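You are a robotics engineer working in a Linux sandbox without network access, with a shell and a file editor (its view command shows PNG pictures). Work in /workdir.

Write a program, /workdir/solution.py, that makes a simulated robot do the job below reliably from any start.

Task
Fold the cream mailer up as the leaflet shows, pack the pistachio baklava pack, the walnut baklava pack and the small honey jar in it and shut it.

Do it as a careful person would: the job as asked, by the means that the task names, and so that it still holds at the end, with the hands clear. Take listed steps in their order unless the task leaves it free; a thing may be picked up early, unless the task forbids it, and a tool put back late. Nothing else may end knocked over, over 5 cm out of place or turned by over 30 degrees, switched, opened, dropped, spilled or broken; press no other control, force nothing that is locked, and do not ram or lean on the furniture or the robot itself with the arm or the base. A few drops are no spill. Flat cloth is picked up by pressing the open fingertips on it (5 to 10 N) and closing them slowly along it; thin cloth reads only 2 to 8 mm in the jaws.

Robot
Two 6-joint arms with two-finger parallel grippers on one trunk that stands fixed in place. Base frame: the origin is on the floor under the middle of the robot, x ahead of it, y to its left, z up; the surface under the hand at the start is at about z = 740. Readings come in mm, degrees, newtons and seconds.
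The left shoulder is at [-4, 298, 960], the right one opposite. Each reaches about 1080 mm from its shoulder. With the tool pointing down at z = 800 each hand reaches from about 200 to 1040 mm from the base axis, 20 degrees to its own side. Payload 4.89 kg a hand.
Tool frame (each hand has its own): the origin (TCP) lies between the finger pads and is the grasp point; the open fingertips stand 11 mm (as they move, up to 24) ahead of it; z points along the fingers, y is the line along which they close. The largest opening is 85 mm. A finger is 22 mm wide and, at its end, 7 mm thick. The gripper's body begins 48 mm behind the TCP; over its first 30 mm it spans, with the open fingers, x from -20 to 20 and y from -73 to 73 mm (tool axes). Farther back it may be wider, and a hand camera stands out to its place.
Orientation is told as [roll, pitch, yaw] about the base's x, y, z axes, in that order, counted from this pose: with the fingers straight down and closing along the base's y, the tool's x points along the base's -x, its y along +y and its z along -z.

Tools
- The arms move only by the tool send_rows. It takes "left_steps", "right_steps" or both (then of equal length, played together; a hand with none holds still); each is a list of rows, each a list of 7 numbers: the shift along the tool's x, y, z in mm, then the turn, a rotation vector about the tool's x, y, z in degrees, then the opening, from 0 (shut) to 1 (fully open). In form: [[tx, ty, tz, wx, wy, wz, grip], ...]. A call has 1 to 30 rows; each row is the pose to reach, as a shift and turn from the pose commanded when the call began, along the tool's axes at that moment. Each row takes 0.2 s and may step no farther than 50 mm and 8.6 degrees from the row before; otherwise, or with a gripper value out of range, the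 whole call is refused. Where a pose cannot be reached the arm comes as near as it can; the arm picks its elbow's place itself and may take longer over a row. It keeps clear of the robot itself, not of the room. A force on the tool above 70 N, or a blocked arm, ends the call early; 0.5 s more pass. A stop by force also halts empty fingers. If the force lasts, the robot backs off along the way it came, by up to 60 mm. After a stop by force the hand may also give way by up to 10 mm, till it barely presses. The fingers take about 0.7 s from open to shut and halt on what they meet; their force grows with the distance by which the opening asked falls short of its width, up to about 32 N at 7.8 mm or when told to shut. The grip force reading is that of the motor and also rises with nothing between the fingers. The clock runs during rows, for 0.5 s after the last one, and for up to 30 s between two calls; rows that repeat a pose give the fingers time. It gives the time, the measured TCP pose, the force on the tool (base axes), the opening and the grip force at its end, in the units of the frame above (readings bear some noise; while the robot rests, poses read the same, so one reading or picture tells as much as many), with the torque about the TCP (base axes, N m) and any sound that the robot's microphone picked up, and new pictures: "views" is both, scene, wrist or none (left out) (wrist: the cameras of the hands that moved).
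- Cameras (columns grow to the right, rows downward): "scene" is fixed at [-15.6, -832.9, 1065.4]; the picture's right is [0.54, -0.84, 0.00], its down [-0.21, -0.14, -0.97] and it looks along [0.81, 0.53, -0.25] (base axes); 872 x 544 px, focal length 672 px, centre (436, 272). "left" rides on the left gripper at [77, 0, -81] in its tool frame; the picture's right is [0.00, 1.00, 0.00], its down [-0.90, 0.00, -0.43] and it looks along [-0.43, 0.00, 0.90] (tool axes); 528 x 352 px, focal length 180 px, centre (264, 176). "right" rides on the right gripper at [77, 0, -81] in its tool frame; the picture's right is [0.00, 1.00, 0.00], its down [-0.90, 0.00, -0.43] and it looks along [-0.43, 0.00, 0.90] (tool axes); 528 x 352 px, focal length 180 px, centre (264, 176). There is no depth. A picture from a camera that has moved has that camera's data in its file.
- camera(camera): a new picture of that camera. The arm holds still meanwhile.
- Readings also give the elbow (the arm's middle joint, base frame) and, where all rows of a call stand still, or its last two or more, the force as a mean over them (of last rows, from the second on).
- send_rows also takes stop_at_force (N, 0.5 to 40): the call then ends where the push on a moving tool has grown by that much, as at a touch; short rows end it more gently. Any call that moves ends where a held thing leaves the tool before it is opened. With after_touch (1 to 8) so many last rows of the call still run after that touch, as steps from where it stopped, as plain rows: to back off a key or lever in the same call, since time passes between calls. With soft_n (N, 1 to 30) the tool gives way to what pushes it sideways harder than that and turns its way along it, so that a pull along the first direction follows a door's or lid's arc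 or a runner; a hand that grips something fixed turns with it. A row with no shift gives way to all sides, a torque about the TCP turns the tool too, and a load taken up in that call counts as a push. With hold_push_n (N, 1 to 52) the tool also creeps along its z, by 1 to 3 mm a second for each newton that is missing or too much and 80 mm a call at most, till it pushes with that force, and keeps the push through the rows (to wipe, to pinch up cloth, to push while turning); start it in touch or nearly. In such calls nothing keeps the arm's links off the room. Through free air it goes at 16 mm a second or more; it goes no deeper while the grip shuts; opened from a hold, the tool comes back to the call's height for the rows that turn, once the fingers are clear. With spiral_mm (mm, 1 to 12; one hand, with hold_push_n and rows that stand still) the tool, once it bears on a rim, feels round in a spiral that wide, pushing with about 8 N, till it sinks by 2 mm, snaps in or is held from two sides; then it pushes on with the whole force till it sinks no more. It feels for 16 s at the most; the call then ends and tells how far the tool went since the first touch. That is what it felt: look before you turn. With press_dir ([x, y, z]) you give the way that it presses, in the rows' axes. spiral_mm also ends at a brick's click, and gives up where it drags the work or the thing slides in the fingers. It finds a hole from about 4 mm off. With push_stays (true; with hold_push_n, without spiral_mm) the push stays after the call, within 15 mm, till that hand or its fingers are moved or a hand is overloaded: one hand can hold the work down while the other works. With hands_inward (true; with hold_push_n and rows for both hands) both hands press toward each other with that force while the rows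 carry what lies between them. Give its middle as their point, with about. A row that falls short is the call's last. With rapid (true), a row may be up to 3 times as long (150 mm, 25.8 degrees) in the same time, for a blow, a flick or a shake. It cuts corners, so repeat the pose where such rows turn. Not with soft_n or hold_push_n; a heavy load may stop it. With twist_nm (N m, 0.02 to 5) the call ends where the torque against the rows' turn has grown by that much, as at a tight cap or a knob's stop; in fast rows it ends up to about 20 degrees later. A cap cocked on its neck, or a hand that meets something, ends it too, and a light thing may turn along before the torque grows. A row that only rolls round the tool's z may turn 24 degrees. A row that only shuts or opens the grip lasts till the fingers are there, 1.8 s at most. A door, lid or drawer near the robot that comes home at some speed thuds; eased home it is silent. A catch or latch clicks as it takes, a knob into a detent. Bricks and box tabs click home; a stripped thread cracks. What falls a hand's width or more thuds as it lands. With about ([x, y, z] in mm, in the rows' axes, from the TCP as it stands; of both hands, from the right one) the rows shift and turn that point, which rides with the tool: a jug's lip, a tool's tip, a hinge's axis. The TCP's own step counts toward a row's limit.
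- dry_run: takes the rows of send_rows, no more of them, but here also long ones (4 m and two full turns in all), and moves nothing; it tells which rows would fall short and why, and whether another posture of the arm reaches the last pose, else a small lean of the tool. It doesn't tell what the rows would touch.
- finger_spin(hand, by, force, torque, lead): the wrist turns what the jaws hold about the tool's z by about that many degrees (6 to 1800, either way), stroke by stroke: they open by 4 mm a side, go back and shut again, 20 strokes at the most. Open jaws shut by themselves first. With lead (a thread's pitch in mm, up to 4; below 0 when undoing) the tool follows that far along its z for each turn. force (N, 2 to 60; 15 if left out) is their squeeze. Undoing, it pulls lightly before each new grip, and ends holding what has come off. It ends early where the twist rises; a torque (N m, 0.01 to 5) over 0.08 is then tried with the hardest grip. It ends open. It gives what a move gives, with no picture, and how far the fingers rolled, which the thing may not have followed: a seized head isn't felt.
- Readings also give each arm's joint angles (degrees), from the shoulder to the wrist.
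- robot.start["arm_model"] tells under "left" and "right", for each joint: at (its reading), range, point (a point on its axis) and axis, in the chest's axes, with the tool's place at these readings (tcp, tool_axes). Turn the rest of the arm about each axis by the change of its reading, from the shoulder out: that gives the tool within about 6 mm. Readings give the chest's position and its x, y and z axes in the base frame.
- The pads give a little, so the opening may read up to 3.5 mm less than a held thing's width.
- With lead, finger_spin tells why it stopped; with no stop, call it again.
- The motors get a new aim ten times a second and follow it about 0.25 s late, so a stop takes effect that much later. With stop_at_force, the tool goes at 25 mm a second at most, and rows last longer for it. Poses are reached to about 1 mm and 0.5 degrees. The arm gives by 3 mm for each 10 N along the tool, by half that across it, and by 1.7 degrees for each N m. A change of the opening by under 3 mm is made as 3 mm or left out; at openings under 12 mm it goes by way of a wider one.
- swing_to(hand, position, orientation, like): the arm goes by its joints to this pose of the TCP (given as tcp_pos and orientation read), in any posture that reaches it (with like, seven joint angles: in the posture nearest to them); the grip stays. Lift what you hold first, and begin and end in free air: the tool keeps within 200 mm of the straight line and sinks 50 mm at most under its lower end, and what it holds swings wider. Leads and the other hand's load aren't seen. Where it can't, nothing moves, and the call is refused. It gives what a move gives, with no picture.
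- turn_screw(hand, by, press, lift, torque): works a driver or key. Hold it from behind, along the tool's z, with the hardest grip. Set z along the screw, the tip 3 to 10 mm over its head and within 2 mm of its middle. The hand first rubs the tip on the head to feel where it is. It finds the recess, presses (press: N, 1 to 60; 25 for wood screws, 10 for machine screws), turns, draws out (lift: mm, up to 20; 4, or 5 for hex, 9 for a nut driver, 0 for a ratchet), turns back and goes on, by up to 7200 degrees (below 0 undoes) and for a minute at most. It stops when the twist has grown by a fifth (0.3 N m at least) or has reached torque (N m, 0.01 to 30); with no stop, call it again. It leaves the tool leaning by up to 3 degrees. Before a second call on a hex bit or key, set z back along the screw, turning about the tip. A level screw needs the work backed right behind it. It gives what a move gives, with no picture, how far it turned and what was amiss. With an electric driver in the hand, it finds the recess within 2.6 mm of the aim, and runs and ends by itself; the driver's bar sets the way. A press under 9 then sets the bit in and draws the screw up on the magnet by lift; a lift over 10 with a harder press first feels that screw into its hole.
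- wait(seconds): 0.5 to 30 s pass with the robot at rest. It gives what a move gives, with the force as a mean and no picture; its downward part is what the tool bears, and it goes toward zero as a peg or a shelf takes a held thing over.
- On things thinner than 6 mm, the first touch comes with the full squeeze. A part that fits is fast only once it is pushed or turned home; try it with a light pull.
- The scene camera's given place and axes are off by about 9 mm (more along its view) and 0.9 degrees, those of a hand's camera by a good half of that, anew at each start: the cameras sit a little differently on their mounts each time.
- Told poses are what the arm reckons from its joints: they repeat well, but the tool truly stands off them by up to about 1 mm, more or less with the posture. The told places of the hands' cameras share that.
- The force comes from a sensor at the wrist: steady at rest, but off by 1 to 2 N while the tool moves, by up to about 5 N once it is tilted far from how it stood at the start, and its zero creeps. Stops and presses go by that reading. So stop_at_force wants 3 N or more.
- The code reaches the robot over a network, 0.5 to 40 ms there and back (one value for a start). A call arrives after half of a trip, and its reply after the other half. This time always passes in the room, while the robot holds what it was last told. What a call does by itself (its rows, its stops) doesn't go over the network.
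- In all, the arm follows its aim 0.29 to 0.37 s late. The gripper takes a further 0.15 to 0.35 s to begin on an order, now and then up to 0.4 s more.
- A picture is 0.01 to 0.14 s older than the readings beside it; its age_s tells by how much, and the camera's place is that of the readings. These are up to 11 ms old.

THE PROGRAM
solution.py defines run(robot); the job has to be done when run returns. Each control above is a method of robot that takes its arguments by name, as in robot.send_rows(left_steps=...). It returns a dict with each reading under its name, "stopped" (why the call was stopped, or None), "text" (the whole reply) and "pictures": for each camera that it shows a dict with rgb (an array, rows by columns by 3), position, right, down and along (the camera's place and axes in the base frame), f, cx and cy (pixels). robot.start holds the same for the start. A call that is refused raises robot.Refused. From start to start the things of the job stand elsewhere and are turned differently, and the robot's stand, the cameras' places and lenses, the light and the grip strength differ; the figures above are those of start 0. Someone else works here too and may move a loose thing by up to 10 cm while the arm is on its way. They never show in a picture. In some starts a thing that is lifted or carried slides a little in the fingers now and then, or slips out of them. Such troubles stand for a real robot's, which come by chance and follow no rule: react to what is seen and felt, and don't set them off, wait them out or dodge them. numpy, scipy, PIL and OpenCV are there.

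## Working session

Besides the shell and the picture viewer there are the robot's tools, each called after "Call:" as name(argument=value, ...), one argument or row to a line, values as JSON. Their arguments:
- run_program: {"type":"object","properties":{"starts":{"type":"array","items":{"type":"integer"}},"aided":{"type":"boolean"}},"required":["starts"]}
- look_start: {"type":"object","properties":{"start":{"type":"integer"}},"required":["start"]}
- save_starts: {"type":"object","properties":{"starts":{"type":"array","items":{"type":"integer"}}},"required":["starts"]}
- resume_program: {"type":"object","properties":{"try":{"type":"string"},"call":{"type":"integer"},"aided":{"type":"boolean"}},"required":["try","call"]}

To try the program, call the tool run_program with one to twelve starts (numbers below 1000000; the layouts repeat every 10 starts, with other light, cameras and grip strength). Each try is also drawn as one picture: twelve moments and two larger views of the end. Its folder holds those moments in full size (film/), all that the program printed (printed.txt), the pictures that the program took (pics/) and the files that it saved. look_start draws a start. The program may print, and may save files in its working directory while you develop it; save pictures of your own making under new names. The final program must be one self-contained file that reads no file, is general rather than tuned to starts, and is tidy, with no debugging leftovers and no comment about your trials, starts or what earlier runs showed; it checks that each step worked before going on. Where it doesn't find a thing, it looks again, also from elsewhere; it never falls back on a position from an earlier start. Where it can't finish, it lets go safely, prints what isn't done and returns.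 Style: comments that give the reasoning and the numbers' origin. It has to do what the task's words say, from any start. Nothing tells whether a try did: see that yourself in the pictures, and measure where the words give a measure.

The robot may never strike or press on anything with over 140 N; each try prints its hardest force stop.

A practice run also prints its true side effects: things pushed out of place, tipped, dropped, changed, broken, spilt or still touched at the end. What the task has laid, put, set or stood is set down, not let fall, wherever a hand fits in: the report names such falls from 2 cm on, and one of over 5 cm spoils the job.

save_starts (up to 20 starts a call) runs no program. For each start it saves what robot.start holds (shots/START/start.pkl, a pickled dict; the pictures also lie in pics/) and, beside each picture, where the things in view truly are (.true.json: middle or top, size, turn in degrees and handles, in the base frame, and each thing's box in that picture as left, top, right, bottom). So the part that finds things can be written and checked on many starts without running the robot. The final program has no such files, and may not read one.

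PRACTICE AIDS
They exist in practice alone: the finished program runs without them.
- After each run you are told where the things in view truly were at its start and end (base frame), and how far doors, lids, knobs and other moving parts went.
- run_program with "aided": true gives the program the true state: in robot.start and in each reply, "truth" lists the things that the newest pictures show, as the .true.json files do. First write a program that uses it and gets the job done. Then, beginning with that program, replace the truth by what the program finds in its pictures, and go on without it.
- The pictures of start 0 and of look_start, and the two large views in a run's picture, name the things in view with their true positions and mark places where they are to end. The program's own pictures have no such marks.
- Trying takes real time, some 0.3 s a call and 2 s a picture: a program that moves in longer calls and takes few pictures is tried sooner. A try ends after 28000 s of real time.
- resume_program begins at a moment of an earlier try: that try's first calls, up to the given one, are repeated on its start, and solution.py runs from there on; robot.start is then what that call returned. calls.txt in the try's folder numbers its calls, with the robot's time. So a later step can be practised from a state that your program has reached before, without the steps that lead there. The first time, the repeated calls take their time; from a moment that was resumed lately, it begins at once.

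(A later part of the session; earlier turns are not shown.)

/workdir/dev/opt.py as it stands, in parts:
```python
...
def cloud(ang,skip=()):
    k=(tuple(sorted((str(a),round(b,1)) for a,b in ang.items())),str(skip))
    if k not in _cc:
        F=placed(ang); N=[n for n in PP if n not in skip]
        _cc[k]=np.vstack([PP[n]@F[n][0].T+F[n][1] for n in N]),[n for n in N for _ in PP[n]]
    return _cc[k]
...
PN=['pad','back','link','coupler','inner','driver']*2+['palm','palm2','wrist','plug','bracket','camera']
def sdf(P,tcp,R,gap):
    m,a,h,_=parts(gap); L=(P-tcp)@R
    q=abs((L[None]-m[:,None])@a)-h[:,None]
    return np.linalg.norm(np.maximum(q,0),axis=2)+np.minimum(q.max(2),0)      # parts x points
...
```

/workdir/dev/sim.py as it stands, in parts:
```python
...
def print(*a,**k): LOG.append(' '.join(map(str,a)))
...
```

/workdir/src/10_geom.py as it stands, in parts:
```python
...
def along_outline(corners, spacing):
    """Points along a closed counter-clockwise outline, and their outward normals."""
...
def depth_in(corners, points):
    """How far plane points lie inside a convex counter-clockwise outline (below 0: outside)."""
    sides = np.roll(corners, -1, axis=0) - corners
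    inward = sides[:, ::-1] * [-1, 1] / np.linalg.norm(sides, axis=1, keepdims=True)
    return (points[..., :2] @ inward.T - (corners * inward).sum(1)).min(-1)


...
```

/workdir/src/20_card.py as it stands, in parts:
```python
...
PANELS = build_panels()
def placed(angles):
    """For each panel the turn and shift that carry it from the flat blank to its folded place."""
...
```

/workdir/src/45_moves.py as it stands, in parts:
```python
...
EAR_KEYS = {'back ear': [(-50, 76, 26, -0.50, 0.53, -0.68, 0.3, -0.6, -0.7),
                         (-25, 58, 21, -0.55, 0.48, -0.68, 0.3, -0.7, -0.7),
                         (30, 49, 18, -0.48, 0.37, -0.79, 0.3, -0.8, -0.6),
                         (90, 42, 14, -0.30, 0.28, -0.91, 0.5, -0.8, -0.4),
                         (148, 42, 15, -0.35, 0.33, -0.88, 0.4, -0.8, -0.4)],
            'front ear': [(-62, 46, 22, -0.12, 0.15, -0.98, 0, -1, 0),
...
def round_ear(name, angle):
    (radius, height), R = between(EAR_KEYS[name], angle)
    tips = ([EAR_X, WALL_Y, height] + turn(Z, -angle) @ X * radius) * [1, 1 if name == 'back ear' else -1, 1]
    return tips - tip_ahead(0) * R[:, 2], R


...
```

```bash
cd /workdir && cat src/60_job.py
```

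```text
# ---------------------------------------------------------------- the job

IN_THE_WAY = -np.inf        # the readiness of a thing that the card or a hand would sweep away


class Job(Carrier):
    """The leaflet's steps, the packing and the shutting."""

    def __init__(self, robot):
        super().__init__(robot)
        self.side = 1           # the side from which the back wall is raised; the other hand faces the front
        self.holder = None      # the side whose hand is pinning the card down
        self.folding_place = self.packing_place = None
        self.swept = None       # points of the table that the work will pass over
        self.contents = {}      # name: pose in the box

    def work(self, side, poses, gap=0, stride=12.0, **options):
        """Lead a hand through right-hand poses in the box frame, mirrored to its `side`."""
        return self.arms.move(HAND_OF[side], [(*self.in_base(side, *p[:2]), p[2] if len(p) > 2 else gap)
                                              for p in poses], stride, **options)

    def approach(self, side, pose, offset, gap=0):
        """Travel to a stand-off `offset` (box frame) from a pose."""
        self.travel(HAND_OF[side], *self.in_base(side, pose[0] + offset, pose[1]), gap)

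    def leave(self, side, offset):
        self.arms.shift(HAND_OF[side], turn(Z, self.box[2]) @ (np.array(offset) * [side, 1, 1]))

    def edge_y(self, x=0.0):
        """Where the table's edge passes under the box frame's line at x."""
        a, b = relative(self.box, on_table(self.edge, [[0, 0, 0], [100, 0, 0]]))
        return a[1] + (x - a[0]) * (b[1] - a[1]) / (b[0] - a[0])

    # ------------------------------------------------------------ to the table's edge

    def choose_place(self, places, poses, start, angles):
        """The (place, side) that leaves the arms most reach and the things most room.

        `places` are (pose, cost), `poses` gives the hands' poses there for a side. Also gives the
        points low over the table that the card and the hands will sweep.
        """
        things = cKDTree(np.vstack([thing_points(*item) for item in self.things.items()])[:, :2])
        card, options = card_points(angles), []
        card = card[card[:, 2] < 50][::3]
        for (place, cost), side in product(places, poses):
            grips = [(HAND_OF[s], self.in_base(s, *pose[:2], place)) for s, pose in poses[side]]
            spare = min(spare_reach(hand, *pose) for hand, pose in grips)
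            if spare > -20:
                hands = np.vstack([hand_points(*pose, 0) for _, pose in grips])
                sliding = [on_table(p, card) for p in glide(start, place, 8)[1:]]
                swept = np.vstack([hands[hands[:, 2] < TABLE + 50], *sliding])[:, :2]
                room = min(things.query(swept, distance_upper_bound=40)[0].min(), 40)
                # Reach counts most, since things that are in the way can be moved.
                merit = min(spare, 30) + 0.15 * min(spare, 70) + 0.6 * min(room, 25) - cost
                options.append((merit, place, side, swept))
        if not options:
            raise Trouble('the arms reach no place to work at')
        print('place', max(options, key=first)[:3])      # dev
        return max(options, key=first)[1:]

    def choose_places(self):
        """Where to fold (at the table's edge) and where to pack and shut (wholly on the table)."""
        def by_edge(x, y, yaw=0):
            return np.r_[on_table(self.edge, [x, y, 0])[:2], self.edge[2] + yaw]

        here = relative(self.edge, on_table(self.box, np.zeros(3)))[0]
        places = [(by_edge(here + x, -EDGE_Y), 0.01 * abs(x)) for x in range(-200, 201, 10)]
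        poses = {side: folding_poses(side) for side in HAND_OF}
        self.folding_place, self.side, swept = self.choose_place(places, poses, self.box, {})
        here = relative(self.edge, on_table(self.folding_place, np.zeros(3)))[0]
        places = [(by_edge(here + x, 20 + abs(turn(Z, yaw)[1]) @ [OUTER_X, WALL_Y, 0], yaw),
                   0.03 * abs(x) + 0.1 * abs(yaw)) for x in range(-60, 61, 20) for yaw in range(-50, 51, 5)]
        poses = {self.side: packing_poses(self.side)}
        self.packing_place, _, more = self.choose_place(places, poses, self.folding_place, UPRIGHT)
        self.swept = cKDTree(np.vstack([swept, more]))

    def readiness(self, name, pose):
        """The least margin for leaving a thing at a pose until it is packed."""
        box = self.packing_place
        room = self.swept.query(thing_points(name, pose)[:, :2])[0].min()
        if room < 12:
            return IN_THE_WAY
        return best_way(self.ways_on_table(name, pose, on_table(box, card_points(UPRIGHT))),
                        self.ways_in_box(name, box, self.side))[0]

    def ready_place(self, name):
        """Ways to put a thing on a free spot beside the work, from where it can be packed.

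        Failing that, ways to put it where the other hand can take it over, or None.
        """
        spots = [on_table(self.folding_place, [x, y, 0]) for x in range(-600, 601, 20) for y in range(20, 281, 20)]
        others = cKDTree(self.standing(without=name)[:, :2])
        radius = np.linalg.norm(THINGS[name][0][:, :2], axis=1).max()
        patch = np.vstack([np.c_[CIRCLE * r, np.zeros(len(CIRCLE))] for r in np.arange(10, radius + 40, 12)])
        spots = [p for p in spots if self.swept.query(p[:2])[0] > radius + 25 and others.query(p[:2])[0] > radius + 35
                 and relative(self.edge, p)[1] > radius + 20 and self.bare(p + patch)]

        def merit(spot):        # hands reach best between 450 and 750 mm from their shoulders
            off = min(abs(norm((spot - SHOULDER[hand])[:2]) - 600) for hand in HANDS)
            return -max(off, 150) - 0.3 * norm(spot[:2] - self.packing_place[:2])

        def margins(ways):
            return {hand: max(ways[hand, tilt][0] for tilt in TILTS) for hand in HANDS}

        now, handover = margins(self.ways_on_table(name, self.things[name])), None
        able = [hand for hand in HANDS if now[hand] >= min(15, max(now.values()))]
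        for spot, hand in product(sorted(spots, key=merit, reverse=True), able):
            pose = np.r_[spot[:2], np.degrees(np.arctan2(*(spot - SHOULDER[hand])[1::-1]))]
            goal = self.ways_on_table(name, pose)
            if margins(goal)[hand] > 25 and self.readiness(name, pose) > 25:
                print('  to', pose, relative(self.folding_place, on_table(pose, 0 * Z)))     # dev
                return goal
            if handover is None and len(able) == 1 and min(margins(goal).values()) > 15:
                handover = goal
        return handover

    def put_things_ready(self):
        """While the card still lies flat, move what is in its way or would be cut off by the upright lid."""
        for name in list(THINGS) * 4:
            print('ready?', name, self.readiness(name, self.things[name]))      # dev
            goal = None if self.readiness(name, self.things[name]) > 12 else self.ready_place(name)
            if goal is not None:
                hand, place = self.pick_up(name, goal)
                self.set_down(hand, name, *place)
                self.find(name, [self.arms.view(hand)])
        for name, pose in self.things.items():
            if self.readiness(name, pose) == IN_THE_WAY:
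                raise Trouble(f'there is no place to put the {name} ready')

    def slide_blank(self, target):
        """Slide and turn the flat blank under both fingertips, watching it follow."""
        arms, hand = self.arms, self.near_hand(target)
        side = 1 if hand == 'right' else -1
        self.park(OTHER[hand])
        # On the narrow side panels the table resists a turn less than the fingers' span can
        # give. Both fingertips must bear, so the hand leans only about their line.
        R = axes_from(leaning(Y, 8), -Y)
        pose = fingertip_on(np.array([TOP_X + 3, 12, CARD + 1]), -Z, R, 85), R
        self.approach(side, pose, 30 * Z, 85)
        self.work(side, [pose], 85, 15)
        arms.press(hand, 12)
        for _ in range(7):
            change = apart(self.box, target)
            if norm(change[:2]) < 1.5 and abs(change[2]) < 0.6:
                break
            tcp, R = arms.aim[hand]
            grasp = relative(self.box, tcp)
            ahead = change * [1.2, 1.2, 1]      # the card slips and lags by about a quarter
            # The card only turns along while it slides, so a short way is made longer by small loops.
            direct = norm(on_table(self.box + ahead, grasp) - tcp)
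            loops = int(np.clip(np.ceil((8 * abs(change[2]) - direct) / 44), 0, 3))
            way = [(on_table(self.box + u * ahead, grasp + 7 * (Y - turn(Z, 360 * loops * u) @ Y)),
                    turn(Z, u * ahead[2]) @ R) for u in np.linspace(0, 1, max(8 * loops, 4) + 1)[1:]]
            arms.move(hand, way, 8, rest=2, hold_push_n=12, press_dir=(R.T @ -Z).tolist(), push_stays=True)
            view = arms.view(hand)
            if self.angles:
                self.box, _, _, agreed = fit_mailer(view, self.box + 0.75 * ahead, self.angles, self.spreads(), 9, [0])
            else:
                guesses = [swung(self.box + share * ahead, arms.aim[hand][0], angle)
                           for share, angle in product((0.6, 0.75, 0.9), (0, 5, -5, 10, -10))]
                self.box, agreed = max((fit_blank(view, guess) for guess in guesses), key=last)
            print('  slide', ahead, 'left', apart(self.box, target), 'agreed %.2f' % agreed, arms.force(hand), np.array(arms.readings[hand + '_moment']) @ turn(Z, self.box[2]) * 10)     # dev
            if agreed < 0.1:
                break
        arms.shift(hand, 40 * Z)
        if self.angles:
            self.see_box(side)
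        else:
            self.see_blank(hand)

    def bring_to_edge(self, nearer=4, farther=4):
        """Flat card gives a finger no hold, so its front is slid out over the table's edge."""
        for _ in range(7):
            off = [self.edge_y(x) - EDGE_Y for x in (-150, 150)]
            print('edge', np.array(off))     # dev
            if -nearer < min(off) and max(off) < farther and norm((self.box - self.folding_place)[:2]) < 25:
                return
            self.slide_blank(self.folding_place)
        raise Trouble("the mailer is not at the table's edge")

    # ------------------------------------------------------------ steps 2 to 5: the walls

    def hold(self, side, pose, newtons):
        """Bear on the card with shut fingers; tells whether they got there without meeting anything."""
        self.approach(side, pose, -120 * pose[1][:, 2])
        self.work(side, [(pose[0] + Z, pose[1])], stride=5, stop_at_force=8)
        self.holder = side
        arrived = norm(self.arms.pose(HAND_OF[side])[0] - self.in_base(side, *pose)[0]) < 8
        if arrived:
            self.arms.press(HAND_OF[side], newtons)
        return arrived

    def release(self):
        """Take the holding hand's load off straight up, so as not to drag the card, then back out."""
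        if self.holder is not None:
            hand, self.holder = HAND_OF[self.holder], None
            tcp, R = self.arms.aim[hand]
            self.arms.fly(hand, [(tcp + k * Z, R) for k in (3, 6, 10)] + [(tcp + 20 * Z - 110 * R[:, 2], R)], 30)

    def pin_floor(self, side, pose=FLOOR_HOLD):
        """Have one hand press on the floor, as a crease takes ten times the mailer's weight."""
        for _ in range(4):
            hand = HAND_OF[side]
            if (self.holder == side and self.arms.force(hand)[2] > 20
                    and norm(self.arms.pose(hand)[0] - self.in_base(side, *pose)[0]) < 14):
                return
            self.release()
            self.hold(side, pose, 31)       # enough friction against the 5 N or so that bend a wall
            self.see_box(-side)
        raise Trouble('the mailer cannot be held down')

    def overbend(self, side, keys, name, start):
        """Push a wall over and let it come back; tells whether that went without a jolt.

        From 130 degrees on the ears bear on the side panels, which jolts the holding hand
        unless it goes slowly. A wall that has been up before, but fell short, goes farther.
        """
        jolts, peak = self.arms.jolts, OVERBEND[name] + 2 * (79 < self.angles.get(name, 0) <= 83)
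        self.work(side, [pushing(keys, name, a) for a in np.r_[np.linspace(start, 121, 17), 124:peak:27j]])
        self.arms.wait(10)      # a crease held this long comes back 8 degrees less
        self.note('  peak')
        self.work(side, [pushing(keys, name, a) for a in np.linspace(peak - 7, 68, 12)])
        return self.arms.jolts == jolts

    def raise_back_wall(self):
        side, arms = self.side, self.arms
        self.bring_to_edge()
        edge, under = self.edge_y(), pushing(BACK_KEYS, 'back', 42)
        tilts = np.arange(0, max(38 - self.angles.get('back', 0), 1), 4)
        self.approach(side, under, [110, 10, 40])
        self.approach(-side, see_saw(edge, 0), [0, -10, 25], 85)
        self.work(-side, [see_saw(edge, tilt) for tilt in tilts], 85, 6, rest=1)
        self.work(side, [(under[0] + [70, 10, 5], under[1]), under], rest=1)
        self.work(-side, [see_saw(edge, tilt - 6) for tilt in tilts[::-1]], 85, 6)
        arms.press(HAND_OF[-side], 28)
        self.holder = -side
        self.note('held')
        smooth = self.overbend(side, BACK_KEYS, 'back', 46)
        self.leave(side, [90, 30, 60])
        self.release()
        self.angles.update({'back': 85, 'lid': -8, 'tuck': 0, ('wing', side): 8, ('wing', -side): 0,
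                            ('back ear', 1): -17, ('back ear', -1): -17})
        self.see_box(side, 'back')
        return smooth and self.angles['back'] > 81

    def raise_front_wall(self):
        side = self.side
        self.bring_to_edge(9, 9)
        self.pin_floor(side, FRONT_HOLD)
        under = pushing(FRONT_KEYS, 'front', -20)
        self.approach(-side, under, [0, -35, -5])
        self.work(-side, [under])
        smooth = self.overbend(-side, FRONT_KEYS, 'front', -10)
        self.leave(-side, [0, -50, 50])
        self.angles.update({'front': 87, ('front ear', 1): -27, ('front ear', -1): -27})
        self.see_box(-side, 'front')
        self.release()
        return smooth and self.angles['front'] > 83

    def fold_ear(self, side, name):
        """Sweep an ear round with a fingertip; from 165 degrees it comes back to about 92."""
        self.pin_floor(-side)
        entry = round_ear(name, EAR_KEYS[name][0][0])
        self.approach(side, entry, -55 * entry[1][:, 2])
        self.work(side, [round_ear(name, a) for a in np.linspace(EAR_KEYS[name][0][0], 148, 19)])
        self.arms.wait(2)
        tcp, R = round_ear(name, 58)
        self.work(side, [round_ear(name, a) for a in np.linspace(138, 58, 7)] + [(tcp - 100 * R[:, 2], R)], stride=20)
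        self.angles[name, side] = 91
        self.see_box(side, (name, side))
        return self.angles[name, side] > 75

    def right_wall(self, side, name):
        """A crease stays wherever it is left within some 15 degrees, so a push sets a wall upright."""
        way = [pushing(WALL_KEYS[name], name, a) for a in (58, 70, 80, 88, 95)]
        away = [90, 30, 60] if name == 'back' else [0, -15, 50]
        self.approach(side, way[0], away)
        self.work(side, way, rest=2)
        self.work(side, way[-2::-1])
        self.leave(side, away)
        self.angles[name] = 87

    def roll_side(self, side):
        """Raise a side wall, roll it over the ears and press it till both its tabs click."""
        self.pin_floor(-side)
        if side == self.side:       # the first side's top strip then keeps both walls upright
            for name in WALL_KEYS:
                if self.angles[name] < 83.5:
                    self.right_wall(side, name)
            self.see_box(side)
            self.pin_floor(-side)
        clicks = self.arms.clicks
        self.approach(side, SIDE_LIFT[0], [-10, -35, 10], 85)
        if self.work(side, SIDE_LIFT + SIDE_OVER + SIDE_DOWN, stride=8, stop_at_force=25)['stopped']:
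            raise Trouble('a side wall sticks as it is rolled over')
        self.note('rolled')
        self.work(side, SIDE_PINCH, stride=3, rest=4)
        self.note('pinched %.1f' % self.arms.gap(HAND_OF[side]))
        tcp, R, gap = jaws(75, 30, 8, 13, 20)
        self.work(side, [(tcp, R)], gap, rest=2)
        above = STRIP_PRESS[0] + 10 * Z, STRIP_PRESS[1]
        self.work(side, [(tcp - 85 * R[:, 2], R, gap), above, STRIP_PRESS], stride=20)
        self.arms.press(HAND_OF[side], 24, 11)      # the tabs click at about 6 N; more sets the wall square
        self.leave(side, [0, 0, 40])
        chain = [(name, side) for name in ('outer', 'top', 'inner')]
        self.angles.update(dict.fromkeys(chain + [(name, side) for name in EAR_KEYS], 90))
        if self.arms.clicks >= clicks + 2:
            self.see_box(side)
            return True
        self.angles.update({chain[1]: 40, chain[2]: 62})        # how they spring back if the tabs missed
        self.see_box(side, chain[0])
        outer = self.angles[chain[0]]
        if 20 < outer <= 82:        # the finger's path only suits a side that lies flat
            raise Trouble("a side wall's tabs do not catch")
        self.angles.update(dict.fromkeys(chain, 90 if outer > 82 else 0))
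        return outer > 82

    def fold_up(self):
        side = self.side
        insist('the back wall does not stand', self.raise_back_wall)
        self.mark('back')       # dev
        insist('the front wall does not stand', self.raise_front_wall)
        self.mark('front')      # dev
        for s, name in product((-side, side), EAR_KEYS):
            insist(f'a {name} is not folded in', self.fold_ear, s, name)
        self.mark('ears')       # dev
        for s in (side, -side):
            insist('a side wall does not lock', self.roll_side, s)
        self.release()

    # ------------------------------------------------------------ packing

    def move_box(self):
        """Draw the box by a side wall from the table's edge to where it is packed."""
        hand = HAND_OF[self.side]
        self.park(OTHER[hand])
        self.approach(self.side, WALL_GRIP, 60 * Z, WALL_GRIP[2])
        if not self.work(self.side, [WALL_GRIP], stride=5, stop_at_force=8)['stopped']:
            self.work(self.side, [(*WALL_GRIP[:2], 4)], rest=4)
            if self.arms.grips(hand):
                way = [self.in_base(self.side, *WALL_GRIP[:2], box) for box in glide(self.box, self.packing_place, 10)]
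                self.arms.move(hand, way, 8, rest=2)
                self.box = self.packing_place
        self.let_go(hand, WALL_GRIP[2])
        self.see_box(self.side)
        return self.in_place()

    def in_place(self):
        return norm(apart(self.box, self.packing_place) * [1, 1, 3]) < 30

    def see_inside(self, name):
        """A thing's pose in the box frame, mirrored as the hand poses are, or None if it is not in the box."""
        expected = np.r_[on_table(self.box, [self.side * JAR_X, JAR_Y, 0])[:2], 0]
        for skip in range(2):
            view = self.see_box(self.side, eyes=HIGH_EYES[skip:])
            seen = find_thing(view, name, self.edge, expected, CARD)
            self.inside(name, view, seen)       # dev
            if seen is not None:
                x, y, _ = relative(self.box, on_table(seen[0], np.zeros(3)))
                if abs(x) < WING_X and abs(y) < WALL_Y:
                    return np.array([self.side * x, y, wrap(seen[0][2] - self.box[2] - 90, 180)])
        return None

    def put_in(self, name):
        if not self.in_place():
            insist('the box is not where it can be packed', self.move_box)
        hand, place = self.pick_up(name, self.ways_in_box(name, self.box, self.side))
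        self.set_down(hand, name, *place, 80, turn(Z, self.box[2]) @ Y * -25)      # clear of the lid
        lost_at = self.things.pop(name)
        self.park(HAND_OF[-self.side])
        self.contents[name] = self.see_inside(name)
        if self.contents[name] is None:
            self.things[name] = lost_at
            self.find(name)
        return self.contents[name] is not None

    def nudge(self, name):
        """Push a pack aside along the floor; the light box may follow by a few mm."""
        side, (x, _, yaw), goal = self.side, self.contents[name], PACK_PLACES[name][1]
        entry = nudging(x + 7 + 11 * abs(np.tan(np.radians(yaw))))
        self.approach(side, entry, 65 * Z, entry[2])
        if not self.work(side, [entry], stride=5, stop_at_force=8)['stopped']:
            self.work(side, [nudging(goal)], stride=5, rest=2)
            self.work(side, [nudging(goal + 4)])
        self.leave(side, 70 * Z)
        seen = self.see_inside(name)
        if seen is not None:
            self.contents[name] = seen
        return self.contents[name][0] < goal + 10

    def pack(self, name):
        insist(f'the {name} is not in the box', self.put_in, name)
        if name != JAR:
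            insist(f'the {name} leaves no room for the rest', self.nudge, name)

    # ------------------------------------------------------------ steps 6 and 7: wings, tuck and lid

    def together(self, poses, gaps):
        """Lead both hands through mirrored poses, one row each."""
        gaps = np.broadcast_to(gaps, len(poses))
        self.arms.play({hand: [(*self.in_base(side, *pose), gap) for pose, gap in zip(poses, gaps)]
                        for side, hand in HAND_OF.items()})

    def fold_wings(self):
        """The least push slides the box, so the hands grip a wing each and bend them against each other."""
        path = [on_wing(*row) for row in finely(WING_PATH, 5)]
        tcp, R = astride_wing(5, self.angles['lid'])
        for side in HAND_OF:
            self.approach(side, (tcp, R), -45 * R[:, 2], 50)
        self.together([(tcp - back * R[:, 2], R) for back in (30, 15, 0, 0)], 50)
        self.together([(p, R) for p in np.linspace(tcp, path[0][0], 8)] + path[:1] * 3,
                      np.r_[np.linspace(46, 14, 8), 0, 0, 0])
        self.note('gripped %.1f %.1f' % (self.arms.gap('left'), self.arms.gap('right')))
        if not all(CARD - 1.5 < self.arms.gap(hand) < CARD + 6 for hand in HANDS):
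            self.together(path[:1] * 3 + [(path[0][0] - back * R[:, 2], R) for back in (20, 40, 60)], 50)
            self.see_box(self.side, 'lid', ('wing', 1), ('wing', -1))
            return False
        self.together(path[1:] + path[-1:], 0)
        self.note('wings')
        self.angles.update({'lid': 50, ('wing', 1): 88, ('wing', -1): 88})
        return True

    def leave_wing(self, side):
        tcp, R = on_wing(*WING_PATH[-1])
        self.work(side, [(tcp, R)], 32, rest=2)
        self.work(side, [(tcp - 50 * R[:, 2], R), (tcp - 75 * R[:, 2] + 65 * X, R)], 32, 15)

    def lower_lid(self):
        """The lid would spring open, so one hand keeps its wing till the other bears on the lid."""
        side = self.side
        self.leave_wing(-side)
        self.approach(-side, on_lid(48), [0, 12, 14])
        self.work(-side, [on_lid(48)], rest=1)
        self.leave_wing(side)
        self.work(-side, [on_lid(a) for a in range(52, 89, 4)], rest=1)
        self.angles['lid'] = 88
        if not self.hold(side, LID_HOLD, 7):
            raise Trouble('the lid does not come down')
        self.leave(-side, 25 * Z)
        self.note('lowered')

    def bend_tuck(self):
        side = self.side
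        self.approach(-side, TUCK_OVER_WALL[0], 10 * Z)
        self.work(-side, TUCK_OVER_WALL[:16], rest=3)
        self.note('bend')
        self.work(-side, TUCK_OVER_WALL[16:], rest=1)
        self.leave(-side, [0, -45, 10])
        self.leave(side, [0, 25, 35])
        self.holder = None
        self.angles.update({'lid': 69, 'tuck': 25})
        self.see_box(side, 'lid', 'tuck')

    def crease_tuck(self):
        side = self.side
        self.approach(side, BACK_STOP, [10, 25, 25])
        self.work(side, [BACK_STOP], rest=1)
        toggle = tuck_toggle(self.angles)
        self.approach(-side, toggle[0], [0, -10, 0])
        self.work(-side, toggle[:6], stride=5, rest=5)
        self.note('toggle')
        self.work(-side, toggle[6:], stride=7)
        self.angles.update({'lid': 44, 'tuck': 62})
        self.see_box(-side, 'lid', 'tuck')
        return self.angles['lid'] < 55 and self.angles['tuck'] > 48

    def tuck_in(self):
        """Steer the tuck in behind the front wall and press the lid home."""
        side = self.side
        insist('the tuck is not bent in', self.crease_tuck)
        path = [on_tuck(*row, 25, 28) for row in finely(TUCK_PATH, 6)]
        self.approach(-side, path[0], [0, -5, 5])
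        self.work(-side, path, stride=4, rest=1)
        self.note('tucked')
        tcp, R = path[-1]
        self.work(-side, [(tcp - y * Y, R) for y in (5, 10, 15, 25)] + [(tcp - 25 * Y + 50 * Z, R)])
        self.leave(side, [20, 30, 60])
        self.work(-side, [on_lid(58)], stride=20)
        self.work(-side, [on_lid(a) for a in np.linspace(61, 90, 12)], rest=1)
        self.arms.press(HAND_OF[-side], 10, 10)
        self.leave(-side, 60 * Z)
        self.angles.update({'lid': 90, 'tuck': 88})
        self.see_box(side, 'lid', 'tuck')
        # Only a tuck that is inside holds the lid down; by then little of it shows.
        return self.angles['lid'] > 84 and self.angles['tuck'] > 72

    def shut(self):
        if not self.in_place():
            insist('the box is not where it can be shut', self.move_box)
        insist('the wings cannot be gripped', self.fold_wings)
        self.lower_lid()
        self.bend_tuck()
        self.mark('bent')       # dev
        insist('the lid does not stay shut', self.tuck_in)

    def clear_hand(self, hand):
        """Put back what the hand carries, let go of the card, back out and park."""
        arms = self.arms
        if arms.load[hand] is not None:
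            self.set_down(hand, self.carried, *self.origin)
        self.release()
        tcp, R = arms.aim[hand]
        if tcp[2] < TABLE + 200:
            arms.move(hand, [(tcp, R, max(arms.opening[hand], 26))], rest=2)
            arms.move(hand, [(tcp - 80 * R[:, 2], R)], 12, stop_at_force=15)
        self.park(hand)


def insist(failure, step, *arguments):
    """Try a step, which tells whether it worked, up to three times."""
    if not any(step(*arguments) for _ in range(3)):
        raise Trouble(failure)


def glide(start, end, count):
    """Poses on the table along a straight slide."""
    return start + np.outer(np.linspace(0, 1, count), apart(start, end))


def folding_poses(side):
    """(hand's side, pose) for the most stretched and lowest poses at the table's edge."""
    tcp, R = pushing(BACK_KEYS, 'back', 42)
    poses = [(side, (tcp + [x, x / 7, 0], R)) for x in (0, 35, 70)] + [(side, pushing(BACK_KEYS, 'back', 60))]
    poses += [(-side, see_saw(EDGE_Y, tilt)) for tilt in (0, 36)]
    tcp, R = round_ear('back ear', 58)
    return poses + [(s, pose) for s in (1, -1)
                    for pose in (FLOOR_HOLD, SIDE_LIFT[0], round_ear('back ear', -50), (tcp - 100 * R[:, 2], R))]


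def packing_poses(side):
    """The same for packing and shutting."""
    poses = [(side, pose) for pose in (WALL_GRIP, nudging(-52), BACK_STOP)]
    poses += [(-side, pose) for pose in (tuck_toggle({})[5], on_tuck(*TUCK_PATH[1], 25, 28), on_lid(48))]
    return poses + [(s, pose) for s in (1, -1) for pose in (astride_wing(5, -10), on_wing(*WING_PATH[-1]))]
```

```bash
cd /workdir && cat dev/opt.py && cat src/20_card.py && cat dev/steps.sh dev/mk.py
```

```text
exec(open('/workdir/dev/load.py').read())
def _pts(c):
    e=along_outline(c,4)[0]; lo,hi=c.min(0),c.max(0)
    g=np.stack(np.meshgrid(np.arange(lo[0]+4,hi[0],8),np.arange(lo[1]+4,hi[1],8)),-1).reshape(-1,2)
    p=np.vstack([c,e,g[depth_in(c,g)>2]]); return np.c_[p,np.full(len(p),1.5)]
PP={n:_pts(p[3]) for n,p in PANELS.items()}
_cc={}
def cloud(ang,skip=()):
    k=(tuple(sorted((str(a),round(b,1)) for a,b in ang.items())),str(skip))
    if k not in _cc:
        F=placed(ang); N=[n for n in PP if n not in skip]
        _cc[k]=np.vstack([PP[n]@F[n][0].T+F[n][1] for n in N]),[n for n in N for _ in PP[n]]
    return _cc[k]
_gc={}
def parts(gap):
    k=round(gap)
    if k not in _gc:
        P=gripper_parts(k); _gc[k]=tuple(np.array([p[i] for p in P]) for i in range(3))+(np.array([m+(BOX_CORNERS*h)@a.T for m,a,h in P]),)
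    return _gc[k]
PN=['pad','back','link','coupler','inner','driver']*2+['palm','palm2','wrist','plug','bracket','camera']
def sdf(P,tcp,R,gap):
    m,a,h,_=parts(gap); L=(P-tcp)@R
    q=abs((L[None]-m[:,None])@a)-h[:,None]
    return np.linalg.norm(np.maximum(q,0),axis=2)+np.minimum(q.max(2),0)      # parts x points
def hand_points(tcp,R,gap):
    m,a,h,c=parts(gap); c=np.concatenate([c,(c+c[:,[1,0,3,2,5,4,7,6]])/2,(c*3+c[:,[1,0,3,2,5,4,7,6]])/4],1); return c.reshape(-1,3)@R.T+tcp
# stands: box pose in the base frame
CFG={'A':[(600,-308,-135),(680,-227,-135),(692,270,-90),(641,230,-90)],
     'B':[(690,-310,-108),(730,-260,-108),(750,150,-82),(700,150,-82)]}
def arm_terms(hand,cfg,tcp,R):
    M=turn(Z,cfg[2]); p=on_table(cfg,tcp); Rw=M@R; z=Rw[:,2]
    w=p-242*z-SHOULDER[hand]; sw=np.arctan2(w[1],w[0])-np.arcsin(WRIST_SIDE[hand]/max(140,norm(w[:2])))
    sing=np.degrees(np.arccos(abs(z@[-np.sin(sw),np.cos(sw),0])))
    link=wrist_link(hand,p,z)[0]
    f=wrist_link(hand,p,z)[1]; inn=norm([f[0],f[1],max(f[2],0)])+.1*min(f[2],0)
    return stretch(hand,p,Rw) if inn>500 else inn,spin_of(hand,p,Rw),sing,min([q[2]+220 for q in (w,w-100*link) if relative(cfg,q+SHOULDER[hand])[1]>-110]+[300])
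def terms(st,cfgs,sides,show=False):
    """st: dict ang,tcp,R,gap,contact(list),other(tcp,R,gap),edge,skip,extra"""
    P,names=cloud(st['ang'],st.get('skip',()))
    if 'tilt' in st: P=(P-[0,st['edge'],0])@turn(X,st['tilt']).T+[0,st['edge'],0]
    if 'extra' in st: P=np.vstack([P,st['extra']]); names=names+['extra']*len(st['extra'])
    tcp,R,gap=st['tcp'],st['R'],st.get('gap',0)
    near=np.flatnonzero(np.linalg.norm(P-(tcp-70*R[:,2]),axis=1)<150); P=P[near]
    r=[0.]*18; txt=''
    if len(P):
        d=sdf(P,tcp,R,gap)-1.5; req=np.full(len(P),float(st.get('want',9)))
        for c in st.get('contact',[]): req=np.minimum(req,.16*(np.linalg.norm(P-c,axis=1)-20))
        v=req-d; v[:,req<0]=-9; r=list(np.maximum(v.max(1),0)); i,j=np.unravel_index(v.argmax(),v.shape)
        txt='%s/%s %.0f(%.0f)'%(PN[i],names[near[j]],d[i,j],req[j])
    c=parts(gap)[3]@R.T+tcp; E=st.get('edge',-999); dz=c[...,2]; dy=E-c[...,1]
    t=np.where((dz>0)&(dy>0),np.hypot(dz,dy),np.maximum(dz,dy)).min(1); want=np.array([st.get('low',4),st.get('low',4),8,10,10,10]*2+[12]*6)
    r+=list(np.maximum(want-t,0)); txt+=' | table %s %.0f'%(PN[(want-t).argmax()],t[(want-t).argmax()])
    q=hand_points(tcp,R,gap); out=(q[:,1]>-15)&((abs(q[:,0])>225)|((q[:,1]>150)&(abs(q[:,0])>190)))
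    h=q[out,2].min() if out.any() else 99; r.append(max(45-h,0)); txt+=' things %.0f'%min(h,99)
    r+=list(st.get('more',[]))
    if 'slope' in st: r.append(max(R[2,2]+np.sin(np.radians(st['slope'])),0)*200)
    if 'other' in st:
        o=sdf(hand_points(*st['other']),tcp,R,gap).min(); o=min(o,sdf(hand_points(tcp,R,gap),*st['other']).min()); r.append(max(25-o,0)*.5); txt+=' | other %.0f'%o
    A=np.array([arm_terms(HAND_OF[s*st.get('hand',1)],c,*mirrored(s,tcp,R)) for s in sides for c in cfgs])
    r+=list(np.maximum(A[:,0]-790,0)*.3+np.maximum(205-A[:,0],0)*.3)+list(np.maximum(abs(A[:,1])-150,0)*.3)+list(np.maximum(25-A[:,2],0)*.4)+list(np.maximum(105-A[:,3],0)*.2)
    txt+=' | reach %d..%d spin %d..%d sing %d low %d'%(A[:,0].min(),A[:,0].max(),A[:,1].min(),A[:,1].max(),A[:,2].min(),A[:,3].min())
    return txt if show else r
def tune(keys,step,ats,cfg,sides=(1,),free=None,smooth=.04,iters=25,lock=()):
    """keys: rows (at, values..., along, camera); free: {column:(lo,hi)}"""
    keys=np.array(keys,float); R0=[axes_from(k[-6:-3],k[-3:]) for k in keys]; n=len(keys); free=free or {}; cols=list(free)
    def build(x):
        K=keys.copy(); x=x.reshape(n,-1)
        for i in range(n):
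            if i not in lock:
                R=R0[i]@cv2.Rodrigues(np.radians(x[i,:3]))[0]; K[i,-6:-3]=R[:,2]; K[i,-3:]=R[:,0]; K[i,cols]+=x[i,3:]
        return K
    memo={}
    def res(x):
        K=build(x); r=[]
        for a in ats:
            i=min(max(np.searchsorted(K[:,0],a)-1,0),n-2); k=(a,K[i:i+2].tobytes())
            if k not in memo: memo[k]=terms(step(K,a),CFG[cfg],sides)
            r+=memo[k]
        Rs=[axes_from(k[-6:-3],k[-3:]) for k in K]
        for a,b in zip(Rs,Rs[1:]): r+=list(turn_vector(a.T@b)*smooth)
        for c in cols: r+=list(np.maximum(free[c][0]-K[:,c],0)*2+np.maximum(K[:,c]-free[c][1],0)*2)
        return np.r_[r,x*.008]
    x=np.zeros(n*(3+len(cols))); r=res(x); lam=.05
    for it in range(iters):
        h=.5 if it<iters-8 else .15
        J=np.array([(res(x+e*h)-res(x-e*h))/(2*h) for e in np.eye(len(x))]).T; memo.clear()
        for _ in range(8):
            d=np.linalg.solve(J.T@J+lam*np.eye(len(x)),-J.T@r); r2=res(x+d)
            if r2@r2<r@r: break
            lam*=4
        if r2@r2>=r@r*.998: break
        x,r=x+d,r2; lam/=5
    K=build(x); K[:,-6:]=K[:,-6:].round(2); K[:,:-6]=K[:,:-6].round(0); print('cost %.1f'%(r@r)); report(K,step,ats,cfg,sides); return K
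def report(K,step,ats,cfg,sides=(1,),every=2):
    for k in K: print('    ('+', '.join('%g'%v for v in k)+'),')
    for a in list(ats)[::-1][::every][::-1]: print('%4d'%a,terms(step(K,a),CFG[cfg],sides,True))
def at_panel(ang,name,x,y,z=0):
    F,t=placed(ang)[name]; return F@[x,y,z]+t,F[:,2]
def ears(wall):   # ears levered back by an overbent wall
    return float(np.interp(wall,[134,141.5,150,156],[0,-14,-38,-45]))


# ---------------------------------------------------------------- the mailer
# Box frame: origin on the table under the middle of the floor, x to the right, y toward the
# lid. Panels are given as they lie in the flat blank, measured in pictures from above.

CARD = 3.0
WALL_Y, LID_Y, TUCK_Y = 56.5, 117.5, 226.8      # creases across the blank
EAR_X, WING_X = 89.7, 81.2                      # creases along it
OUTER_X, TOP_X, INNER_X = 93.3, 154.2, 161.1


def convex(points):
    return cv2.convexHull(np.array(points, np.float32))[:, 0].astype(float)


def build_panels():
    """name: (parent, point on the crease, crease axis, outline); parents come first."""
    def both(half):
        return [(s * x, y) for x, y in half for s in (1, -1)]

    def panel(parent, crease, away, outline):
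        return parent, np.array([*crease, CARD / 2]), np.cross(away, Z), convex(outline)

    panels = {
        'floor': panel(None, (0, 0), X, both([(OUTER_X, -WALL_Y), (OUTER_X, WALL_Y)])),
        'front': panel('floor', (0, -WALL_Y), -Y, both([(EAR_X, -WALL_Y), (EAR_X, -LID_Y)])),
        'back': panel('floor', (0, WALL_Y), Y, both([(EAR_X, WALL_Y), (EAR_X, LID_Y)])),
        'lid': panel('back', (0, LID_Y), Y, both([(WING_X, LID_Y), (WING_X, TUCK_Y)])),
        'tuck': panel('lid', (0, TUCK_Y), Y, both([(77.5, TUCK_Y), (77.3, 264), (72, 277), (59, 282)])),
    }
    ear = [(EAR_X, 60), (142, 60), (142, 100), (117, 114), (EAR_X, 115.5)]
    wing = [(WING_X, 119.5), (101, 126.5), (113, 137), (124.5, 151), (133.8, 168),
            (133.8, 202.5), (WING_X, 221)]
    for s in (1, -1):
        def side(parent, x, outline):
            return panel(parent, (s * x, 0), s * X, [(s * a, b) for a, b in outline])

        def strip(x0, half0, x1, half1):
            return [(x0, -half0), (x0, half0), (x1, -half1), (x1, half1)]

        panels['front ear', s] = side('front', EAR_X, [(x, -y) for x, y in ear])
        panels['back ear', s] = side('back', EAR_X, ear)
        panels['wing', s] = side('lid', WING_X, wing)
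        panels['outer', s] = side('floor', OUTER_X, strip(OUTER_X, 58, TOP_X, 58))
        panels['top', s] = side(('outer', s), TOP_X, strip(TOP_X, 54, INNER_X, 54))
        panels['inner', s] = side(('top', s), INNER_X, strip(INNER_X, 53.8, 220, 51))
    return panels


PANELS = build_panels()


def placed(angles):
    """For each panel the turn and shift that carry it from the flat blank to its folded place."""
    frames = {None: (np.eye(3), np.zeros(3))}
    for name, (parent, crease, axis, _) in PANELS.items():
        R, t = frames[parent]
        fold = turn(axis, angles.get(name, 0.0))
        frames[name] = R @ fold, t + R @ (crease - fold @ crease)
    return frames


def flat_outline(spacing):
    """Points and outward normals on the rim of the flat blank, away from cuts between panels."""
    rim = [along_outline(p[3], spacing) for p in PANELS.values()]
    points, normals = (np.vstack(part) for part in zip(*rim))
    free = np.all([depth_in(p[3], points + 6 * normals) < -1 for p in PANELS.values()], axis=0)
    free &= np.hypot(points[:, 0], points[:, 1] + LID_Y) > 14      # the thumb notch
    free &= (abs(points[:, 0]) < 219) | (abs(abs(points[:, 1]) - 30) > 13)      # the tabs
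    n = free.sum()
    return np.c_[points[free], np.full(n, CARD)], np.c_[normals[free], np.zeros(n)]


RIM, RIM_NORMALS = flat_outline(5)
START="survey choose_places put_things_ready"
FOLD="fold_up"
PACK="j.pack(PISTACHIO) j.pack(WALNUT) j.pack(JAR)"
ALL="$START $FOLD $PACK shut"
"""mk.py [run:mark] step... -> solution.py (dev build); prints the call to resume from"""
import sys,glob,re
a=sys.argv[1:]; S='None'
if re.match(r'\d+_start\d+:',a[0]):
    run,tag=a.pop(0).split(':',1); L=[l.split('|') for l in open(f'/workdir/runs/{run}/marks.txt') if tag in l.split('|')[0]][-1]; S=L[2].strip()
    c=[l.split() for l in open(f'/workdir/runs/{run}/calls.txt') if 'wait' in l]; print('resume',run,'call',min(c,key=lambda w:abs(float(w[1])-float(L[1])))[0])
src=''.join(open(f).read() for f in sorted(glob.glob('/workdir/src/*.py')))
out=src+open('/workdir/dev/hooks.py').read()+open('/workdir/dev/extra.py').read()+'\nRESUME = %s\nSTEPS = %r\n'%(S.replace('np.float64',''),[s if '(' in s else 'j.%s()'%s for s in a])
compile(out,'solution.py','exec'); open('/workdir/solution.py','w').write(out)
```

```bash
cd /workdir && grep -n "def between" -A14 src/*.py; cat > dev/o8.py <<'EOF'
exec(open('/workdir/dev/opt.py').read())
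import sys
def fine(c):
    e=along_outline(c,1.5)[0]; lo,hi=c.min(0),c.max(0)
    g=np.stack(np.meshgrid(np.arange(lo[0]+1,hi[0],3),np.arange(lo[1]+1,hi[1],3)),-1).reshape(-1,2)
    p=np.vstack([c,e,g[depth_in(c,g)>1]]); return np.c_[p,np.full(len(p),1.5)]
EP=fine(PANELS['back ear',1][3])
def ear_pts(a,back):
    F,t=placed({'back':back,('back ear',1):a})['back ear',1]; return EP@F.T+t
def sweep(keys,rest,off,back=87):
    EAR_KEYS['back ear']=keys
    entry=round_ear('back ear',keys[0][0])
    angs=np.linspace(keys[0][0],148,19)
    P=[(entry[0]-k*entry[1][:,2],entry[1]) for k in np.arange(55,0,-3)]
    rows=[round_ear('back ear',a) for a in angs[:9]]
    for (p,R),(q,S) in zip(rows,rows[1:]):
        P+=[(p+(q-p)*u,R) for u in np.linspace(0,1,8,endpoint=False)]
    a=rest; jump=0; back_push=0
    for p,R in P:
        def pen(b): return sdf(ear_pts(b,back),p+off,R,0).min()-1.5
        if pen(a)<0:
            for d in np.arange(1,40,1.):
                if pen(a+d)>=0: a+=d; jump=max(jump,d); break
                if pen(a-d)>=0: a-=d; jump=max(jump,d); back_push+=d; break
    return a,jump,back_push
def clear(keys,wing=8,lid=-8,back=87):
    EAR_KEYS['back ear']=keys; o=[]
    for a in np.linspace(keys[0][0],148,19)[:6]:
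        tcp,R=round_ear('back ear',a)
        P,names=cloud({'back':back,'lid':lid,('wing',1):wing,'front':87},skip=(('back ear',1),))
        d=sdf(P,tcp,R,0)-1.5; i,j=np.unravel_index(d.argmin(),d.shape); o.append('%d:%s/%s %.0f'%(a,PN[i],names[j],d[i,j]))
    return ' | '.join(o)
old=list(EAR_KEYS['back ear'])
C={'old':old,
 'a':[old[0],(-39,57,22,-0.52,0.50,-0.68,0.3,-0.65,-0.7),(-25,54,21,*old[1][3:])]+old[2:],
 'b':[(-52,74,26,*old[0][3:]),(-41,54,21,-0.52,0.50,-0.68,0.3,-0.65,-0.7),(-25,52,20,*old[1][3:])]+old[2:],
 'c':[(-56,70,24,*old[0][3:]),(-45,54,20,-0.52,0.50,-0.68,0.3,-0.65,-0.7),(-25,52,19,*old[1][3:])]+old[2:],
}
if len(sys.argv)<2:
  for n,k in C.items():
    print(n,clear(k)); print(n,'wing20',clear(k,20,0,90))
    for rest in (-3,-10,-17,-24,-31,-38,-44):
        print('  ',rest,[('%d j%d b%d'%sweep(k,rest,np.array(o))) for o in ((0,0,0),(3,0,0),(-3,0,0),(0,3,0),(0,-3,0))])
EOF
time python3 dev/o8.py
```

```text
src/25_push.py:10:def between(keys, at):
src/25_push.py-11-    """Row of a table of keys (first column ascending) at `at`; the last six columns are the
src/25_push.py-12-    finger and camera directions, which come back as tool axes."""
src/25_push.py-13-    keys = np.array(keys, float)
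src/25_push.py-14-    i = min(max(np.searchsorted(keys[:, 0], at) - 1, 0), len(keys) - 2)
src/25_push.py-15-    share = np.clip((at - keys[i, 0]) / (keys[i + 1, 0] - keys[i, 0]), 0, 1)
src/25_push.py-16-    a, b = (axes_from(k[-6:-3], k[-3:]) for k in keys[i:i + 2])
src/25_push.py-17-    R = a @ cv2.Rodrigues(np.radians(turn_vector(a.T @ b)) * share)[0]
src/25_push.py-18-    return (keys[i] + (keys[i + 1] - keys[i]) * share)[1:-6], R
src/25_push.py-19-
src/25_push.py-20-
src/25_push.py-21-def mirrored(side, tcp, R):
src/25_push.py-22-    """A right-hand pose in the box frame, carried over to the given side."""
src/25_push.py-23-    flip = np.array([side, 1, 1])
src/25_push.py-24-    return tcp * flip, axes_from(R[:, 2] * flip, R[:, 0] * flip)
old -50:coupler/('wing', 1) 7 | -39:coupler/('wing', 1) 19 | -28:pad/('outer', 1) 19 | -17:pad/('outer', 1) 12 | -6:pad/('outer', 1) 8 | 5:pad/('outer', 1) 8
old wing20 -50:coupler/('wing', 1) 0 | -39:coupler/('wing', 1) 11 | -28:pad/('outer', 1) 19 | -17:pad/('outer', 1) 12 | -6:pad/('outer', 1) 8 | 5:pad/('outer', 1) 8
   -3 ['55 j2 b0', '52 j2 b0', '59 j2 b0', '54 j2 b0', '57 j2 b0']
   -10 ['55 j3 b0', '52 j2 b0', '59 j3 b0', '54 j2 b0', '57 j3 b0']
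   -17 ['55 j3 b0', '52 j4 b0', '59 j3 b0', '54 j3 b0', '57 j3 b0']
   -24 ['55 j4 b0', '52 j6 b0', '59 j3 b0', '54 j3 b0', '57 j3 b0']
   -31 ['-38 j4 b7', '-32 j1 b1', '59 j4 b0', '-38 j4 b7', '-38 j7 b7']
   -38 ['-38 j0 b0', '-38 j0 b0', '-44 j3 b6', '-38 j0 b0', '-38 j0 b0']
   -44 ['-44 j0 b0', '-44 j0 b0', '-44 j0 b0', '-44 j0 b0', '-44 j0 b0']
a -50:coupler/('wing', 1) 7 | -39:coupler/('wing', 1) 17 | -28:pad/('outer', 1) 17 | -17:pad/('outer', 1) 12 | -6:pad/('outer', 1) 8 | 5:pad/('outer', 1) 8
a wing20 -50:coupler/('wing', 1) 0 | -39:coupler/('wing', 1) 9 | -28:pad/('outer', 1) 17 | -17:pad/('outer', 1) 12 | -6:pad/('outer', 1) 8 | 5:pad/('outer', 1) 8
   -3 ['55 j2 b0', '52 j2 b0', '59 j3 b0', '54 j2 b0', '57 j4 b0']
   -10 ['55 j4 b0', '52 j4 b0', '59 j4 b0', '54 j4 b0', '57 j4 b0']
   -17 ['55 j5 b0', '52 j5 b0', '59 j6 b0', '54 j5 b0', '57 j5 b0']
   -24 ['55 j6 b0', '52 j6 b0', '59 j6 b0', '54 j6 b0', '57 j7 b0']
   -31 ['55 j9 b0', '52 j9 b0', '59 j9 b0', '54 j10 b0', '57 j8 b0']
   -38 ['-50 j7 b12', '-46 j6 b8', '59 j9 b0', '-51 j6 b13', '-49 j7 b11']
   -44 ['-50 j4 b6', '-46 j2 b2', '-53 j6 b9', '-51 j5 b7', '-49 j3 b5']
b -52:coupler/('wing', 1) 5 | -40:coupler/('wing', 1) 16 | -29:pad/('outer', 1) 17 | -18:pad/('outer', 1) 11 | -7:pad/('outer', 1) 8 | 3:pad/('outer', 1) 8
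b wing20 -52:coupler/('wing', 1) -2 | -40:coupler/('wing', 1) 8 | -29:coupler/('wing', 1) 16 | -18:pad/('outer', 1) 11 | -7:pad/('outer', 1) 8 | 3:pad/('outer', 1) 8
   -3 ['54 j27 b2', '51 j2 b0', '58 j23 b8', '53 j25 b4', '56 j27 b0']
   -10 ['54 j27 b0', '51 j5 b0', '58 j23 b1', '53 j27 b0', '56 j27 b0']
   -17 ['54 j27 b0', '51 j5 b0', '58 j27 b0', '53 j27 b0', '56 j27 b0']
   -24 ['54 j27 b0', '51 j6 b0', '58 j27 b0', '53 j27 b0', '56 j27 b0']
   -31 ['54 j27 b0', '51 j9 b0', '58 j27 b0', '53 j27 b0', '56 j27 b0']
   -38 ['-54 j8 b16', '-50 j6 b12', '58 j27 b0', '53 j27 b0', '56 j27 b0']
   -44 ['-54 j6 b10', '-50 j5 b6', '-57 j5 b13', '-55 j5 b11', '-53 j6 b9']
c -56:coupler/('wing', 1) 2 | -44:coupler/('wing', 1) 13 | -33:pad/('outer', 1) 18 | -22:pad/('outer', 1) 12 | -10:pad/('outer', 1) 8 | 0:pad/('outer', 1) 8
c wing20 -56:coupler/('wing', 1) -4 | -44:coupler/('wing', 1) 6 | -33:coupler/('wing', 1) 14 | -22:pad/('outer', 1) 12 | -10:pad/('outer', 1) 8 | 0:pad/('outer', 1) 8
   -3 ['52 j5 b0', '49 j4 b0', '55 j5 b0', '51 j5 b0', '54 j5 b0']
   -10 ['52 j23 b9', '49 j26 b3', '55 j8 b0', '51 j5 b1', '54 j25 b7']
   -17 ['52 j23 b2', '49 j26 b0', '55 j28 b7', '51 j25 b3', '54 j25 b0']
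   -24 ['52 j25 b0', '49 j26 b0', '55 j28 b0', '51 j27 b0', '54 j25 b0']
   -31 ['-59 j4 b28', '49 j26 b0', '-63 j5 b32', '51 j27 b0', '-59 j5 b28']
   -38 ['-59 j4 b21', '49 j26 b0', '-63 j5 b25', '51 j27 b0', '-59 j4 b21']
   -44 ['-59 j3 b15', '-55 j5 b11', '-63 j4 b19', '-59 j9 b15', '-59 j4 b15']
real	0m13.323s
user	0m13.442s
sys	0m0.040s
```

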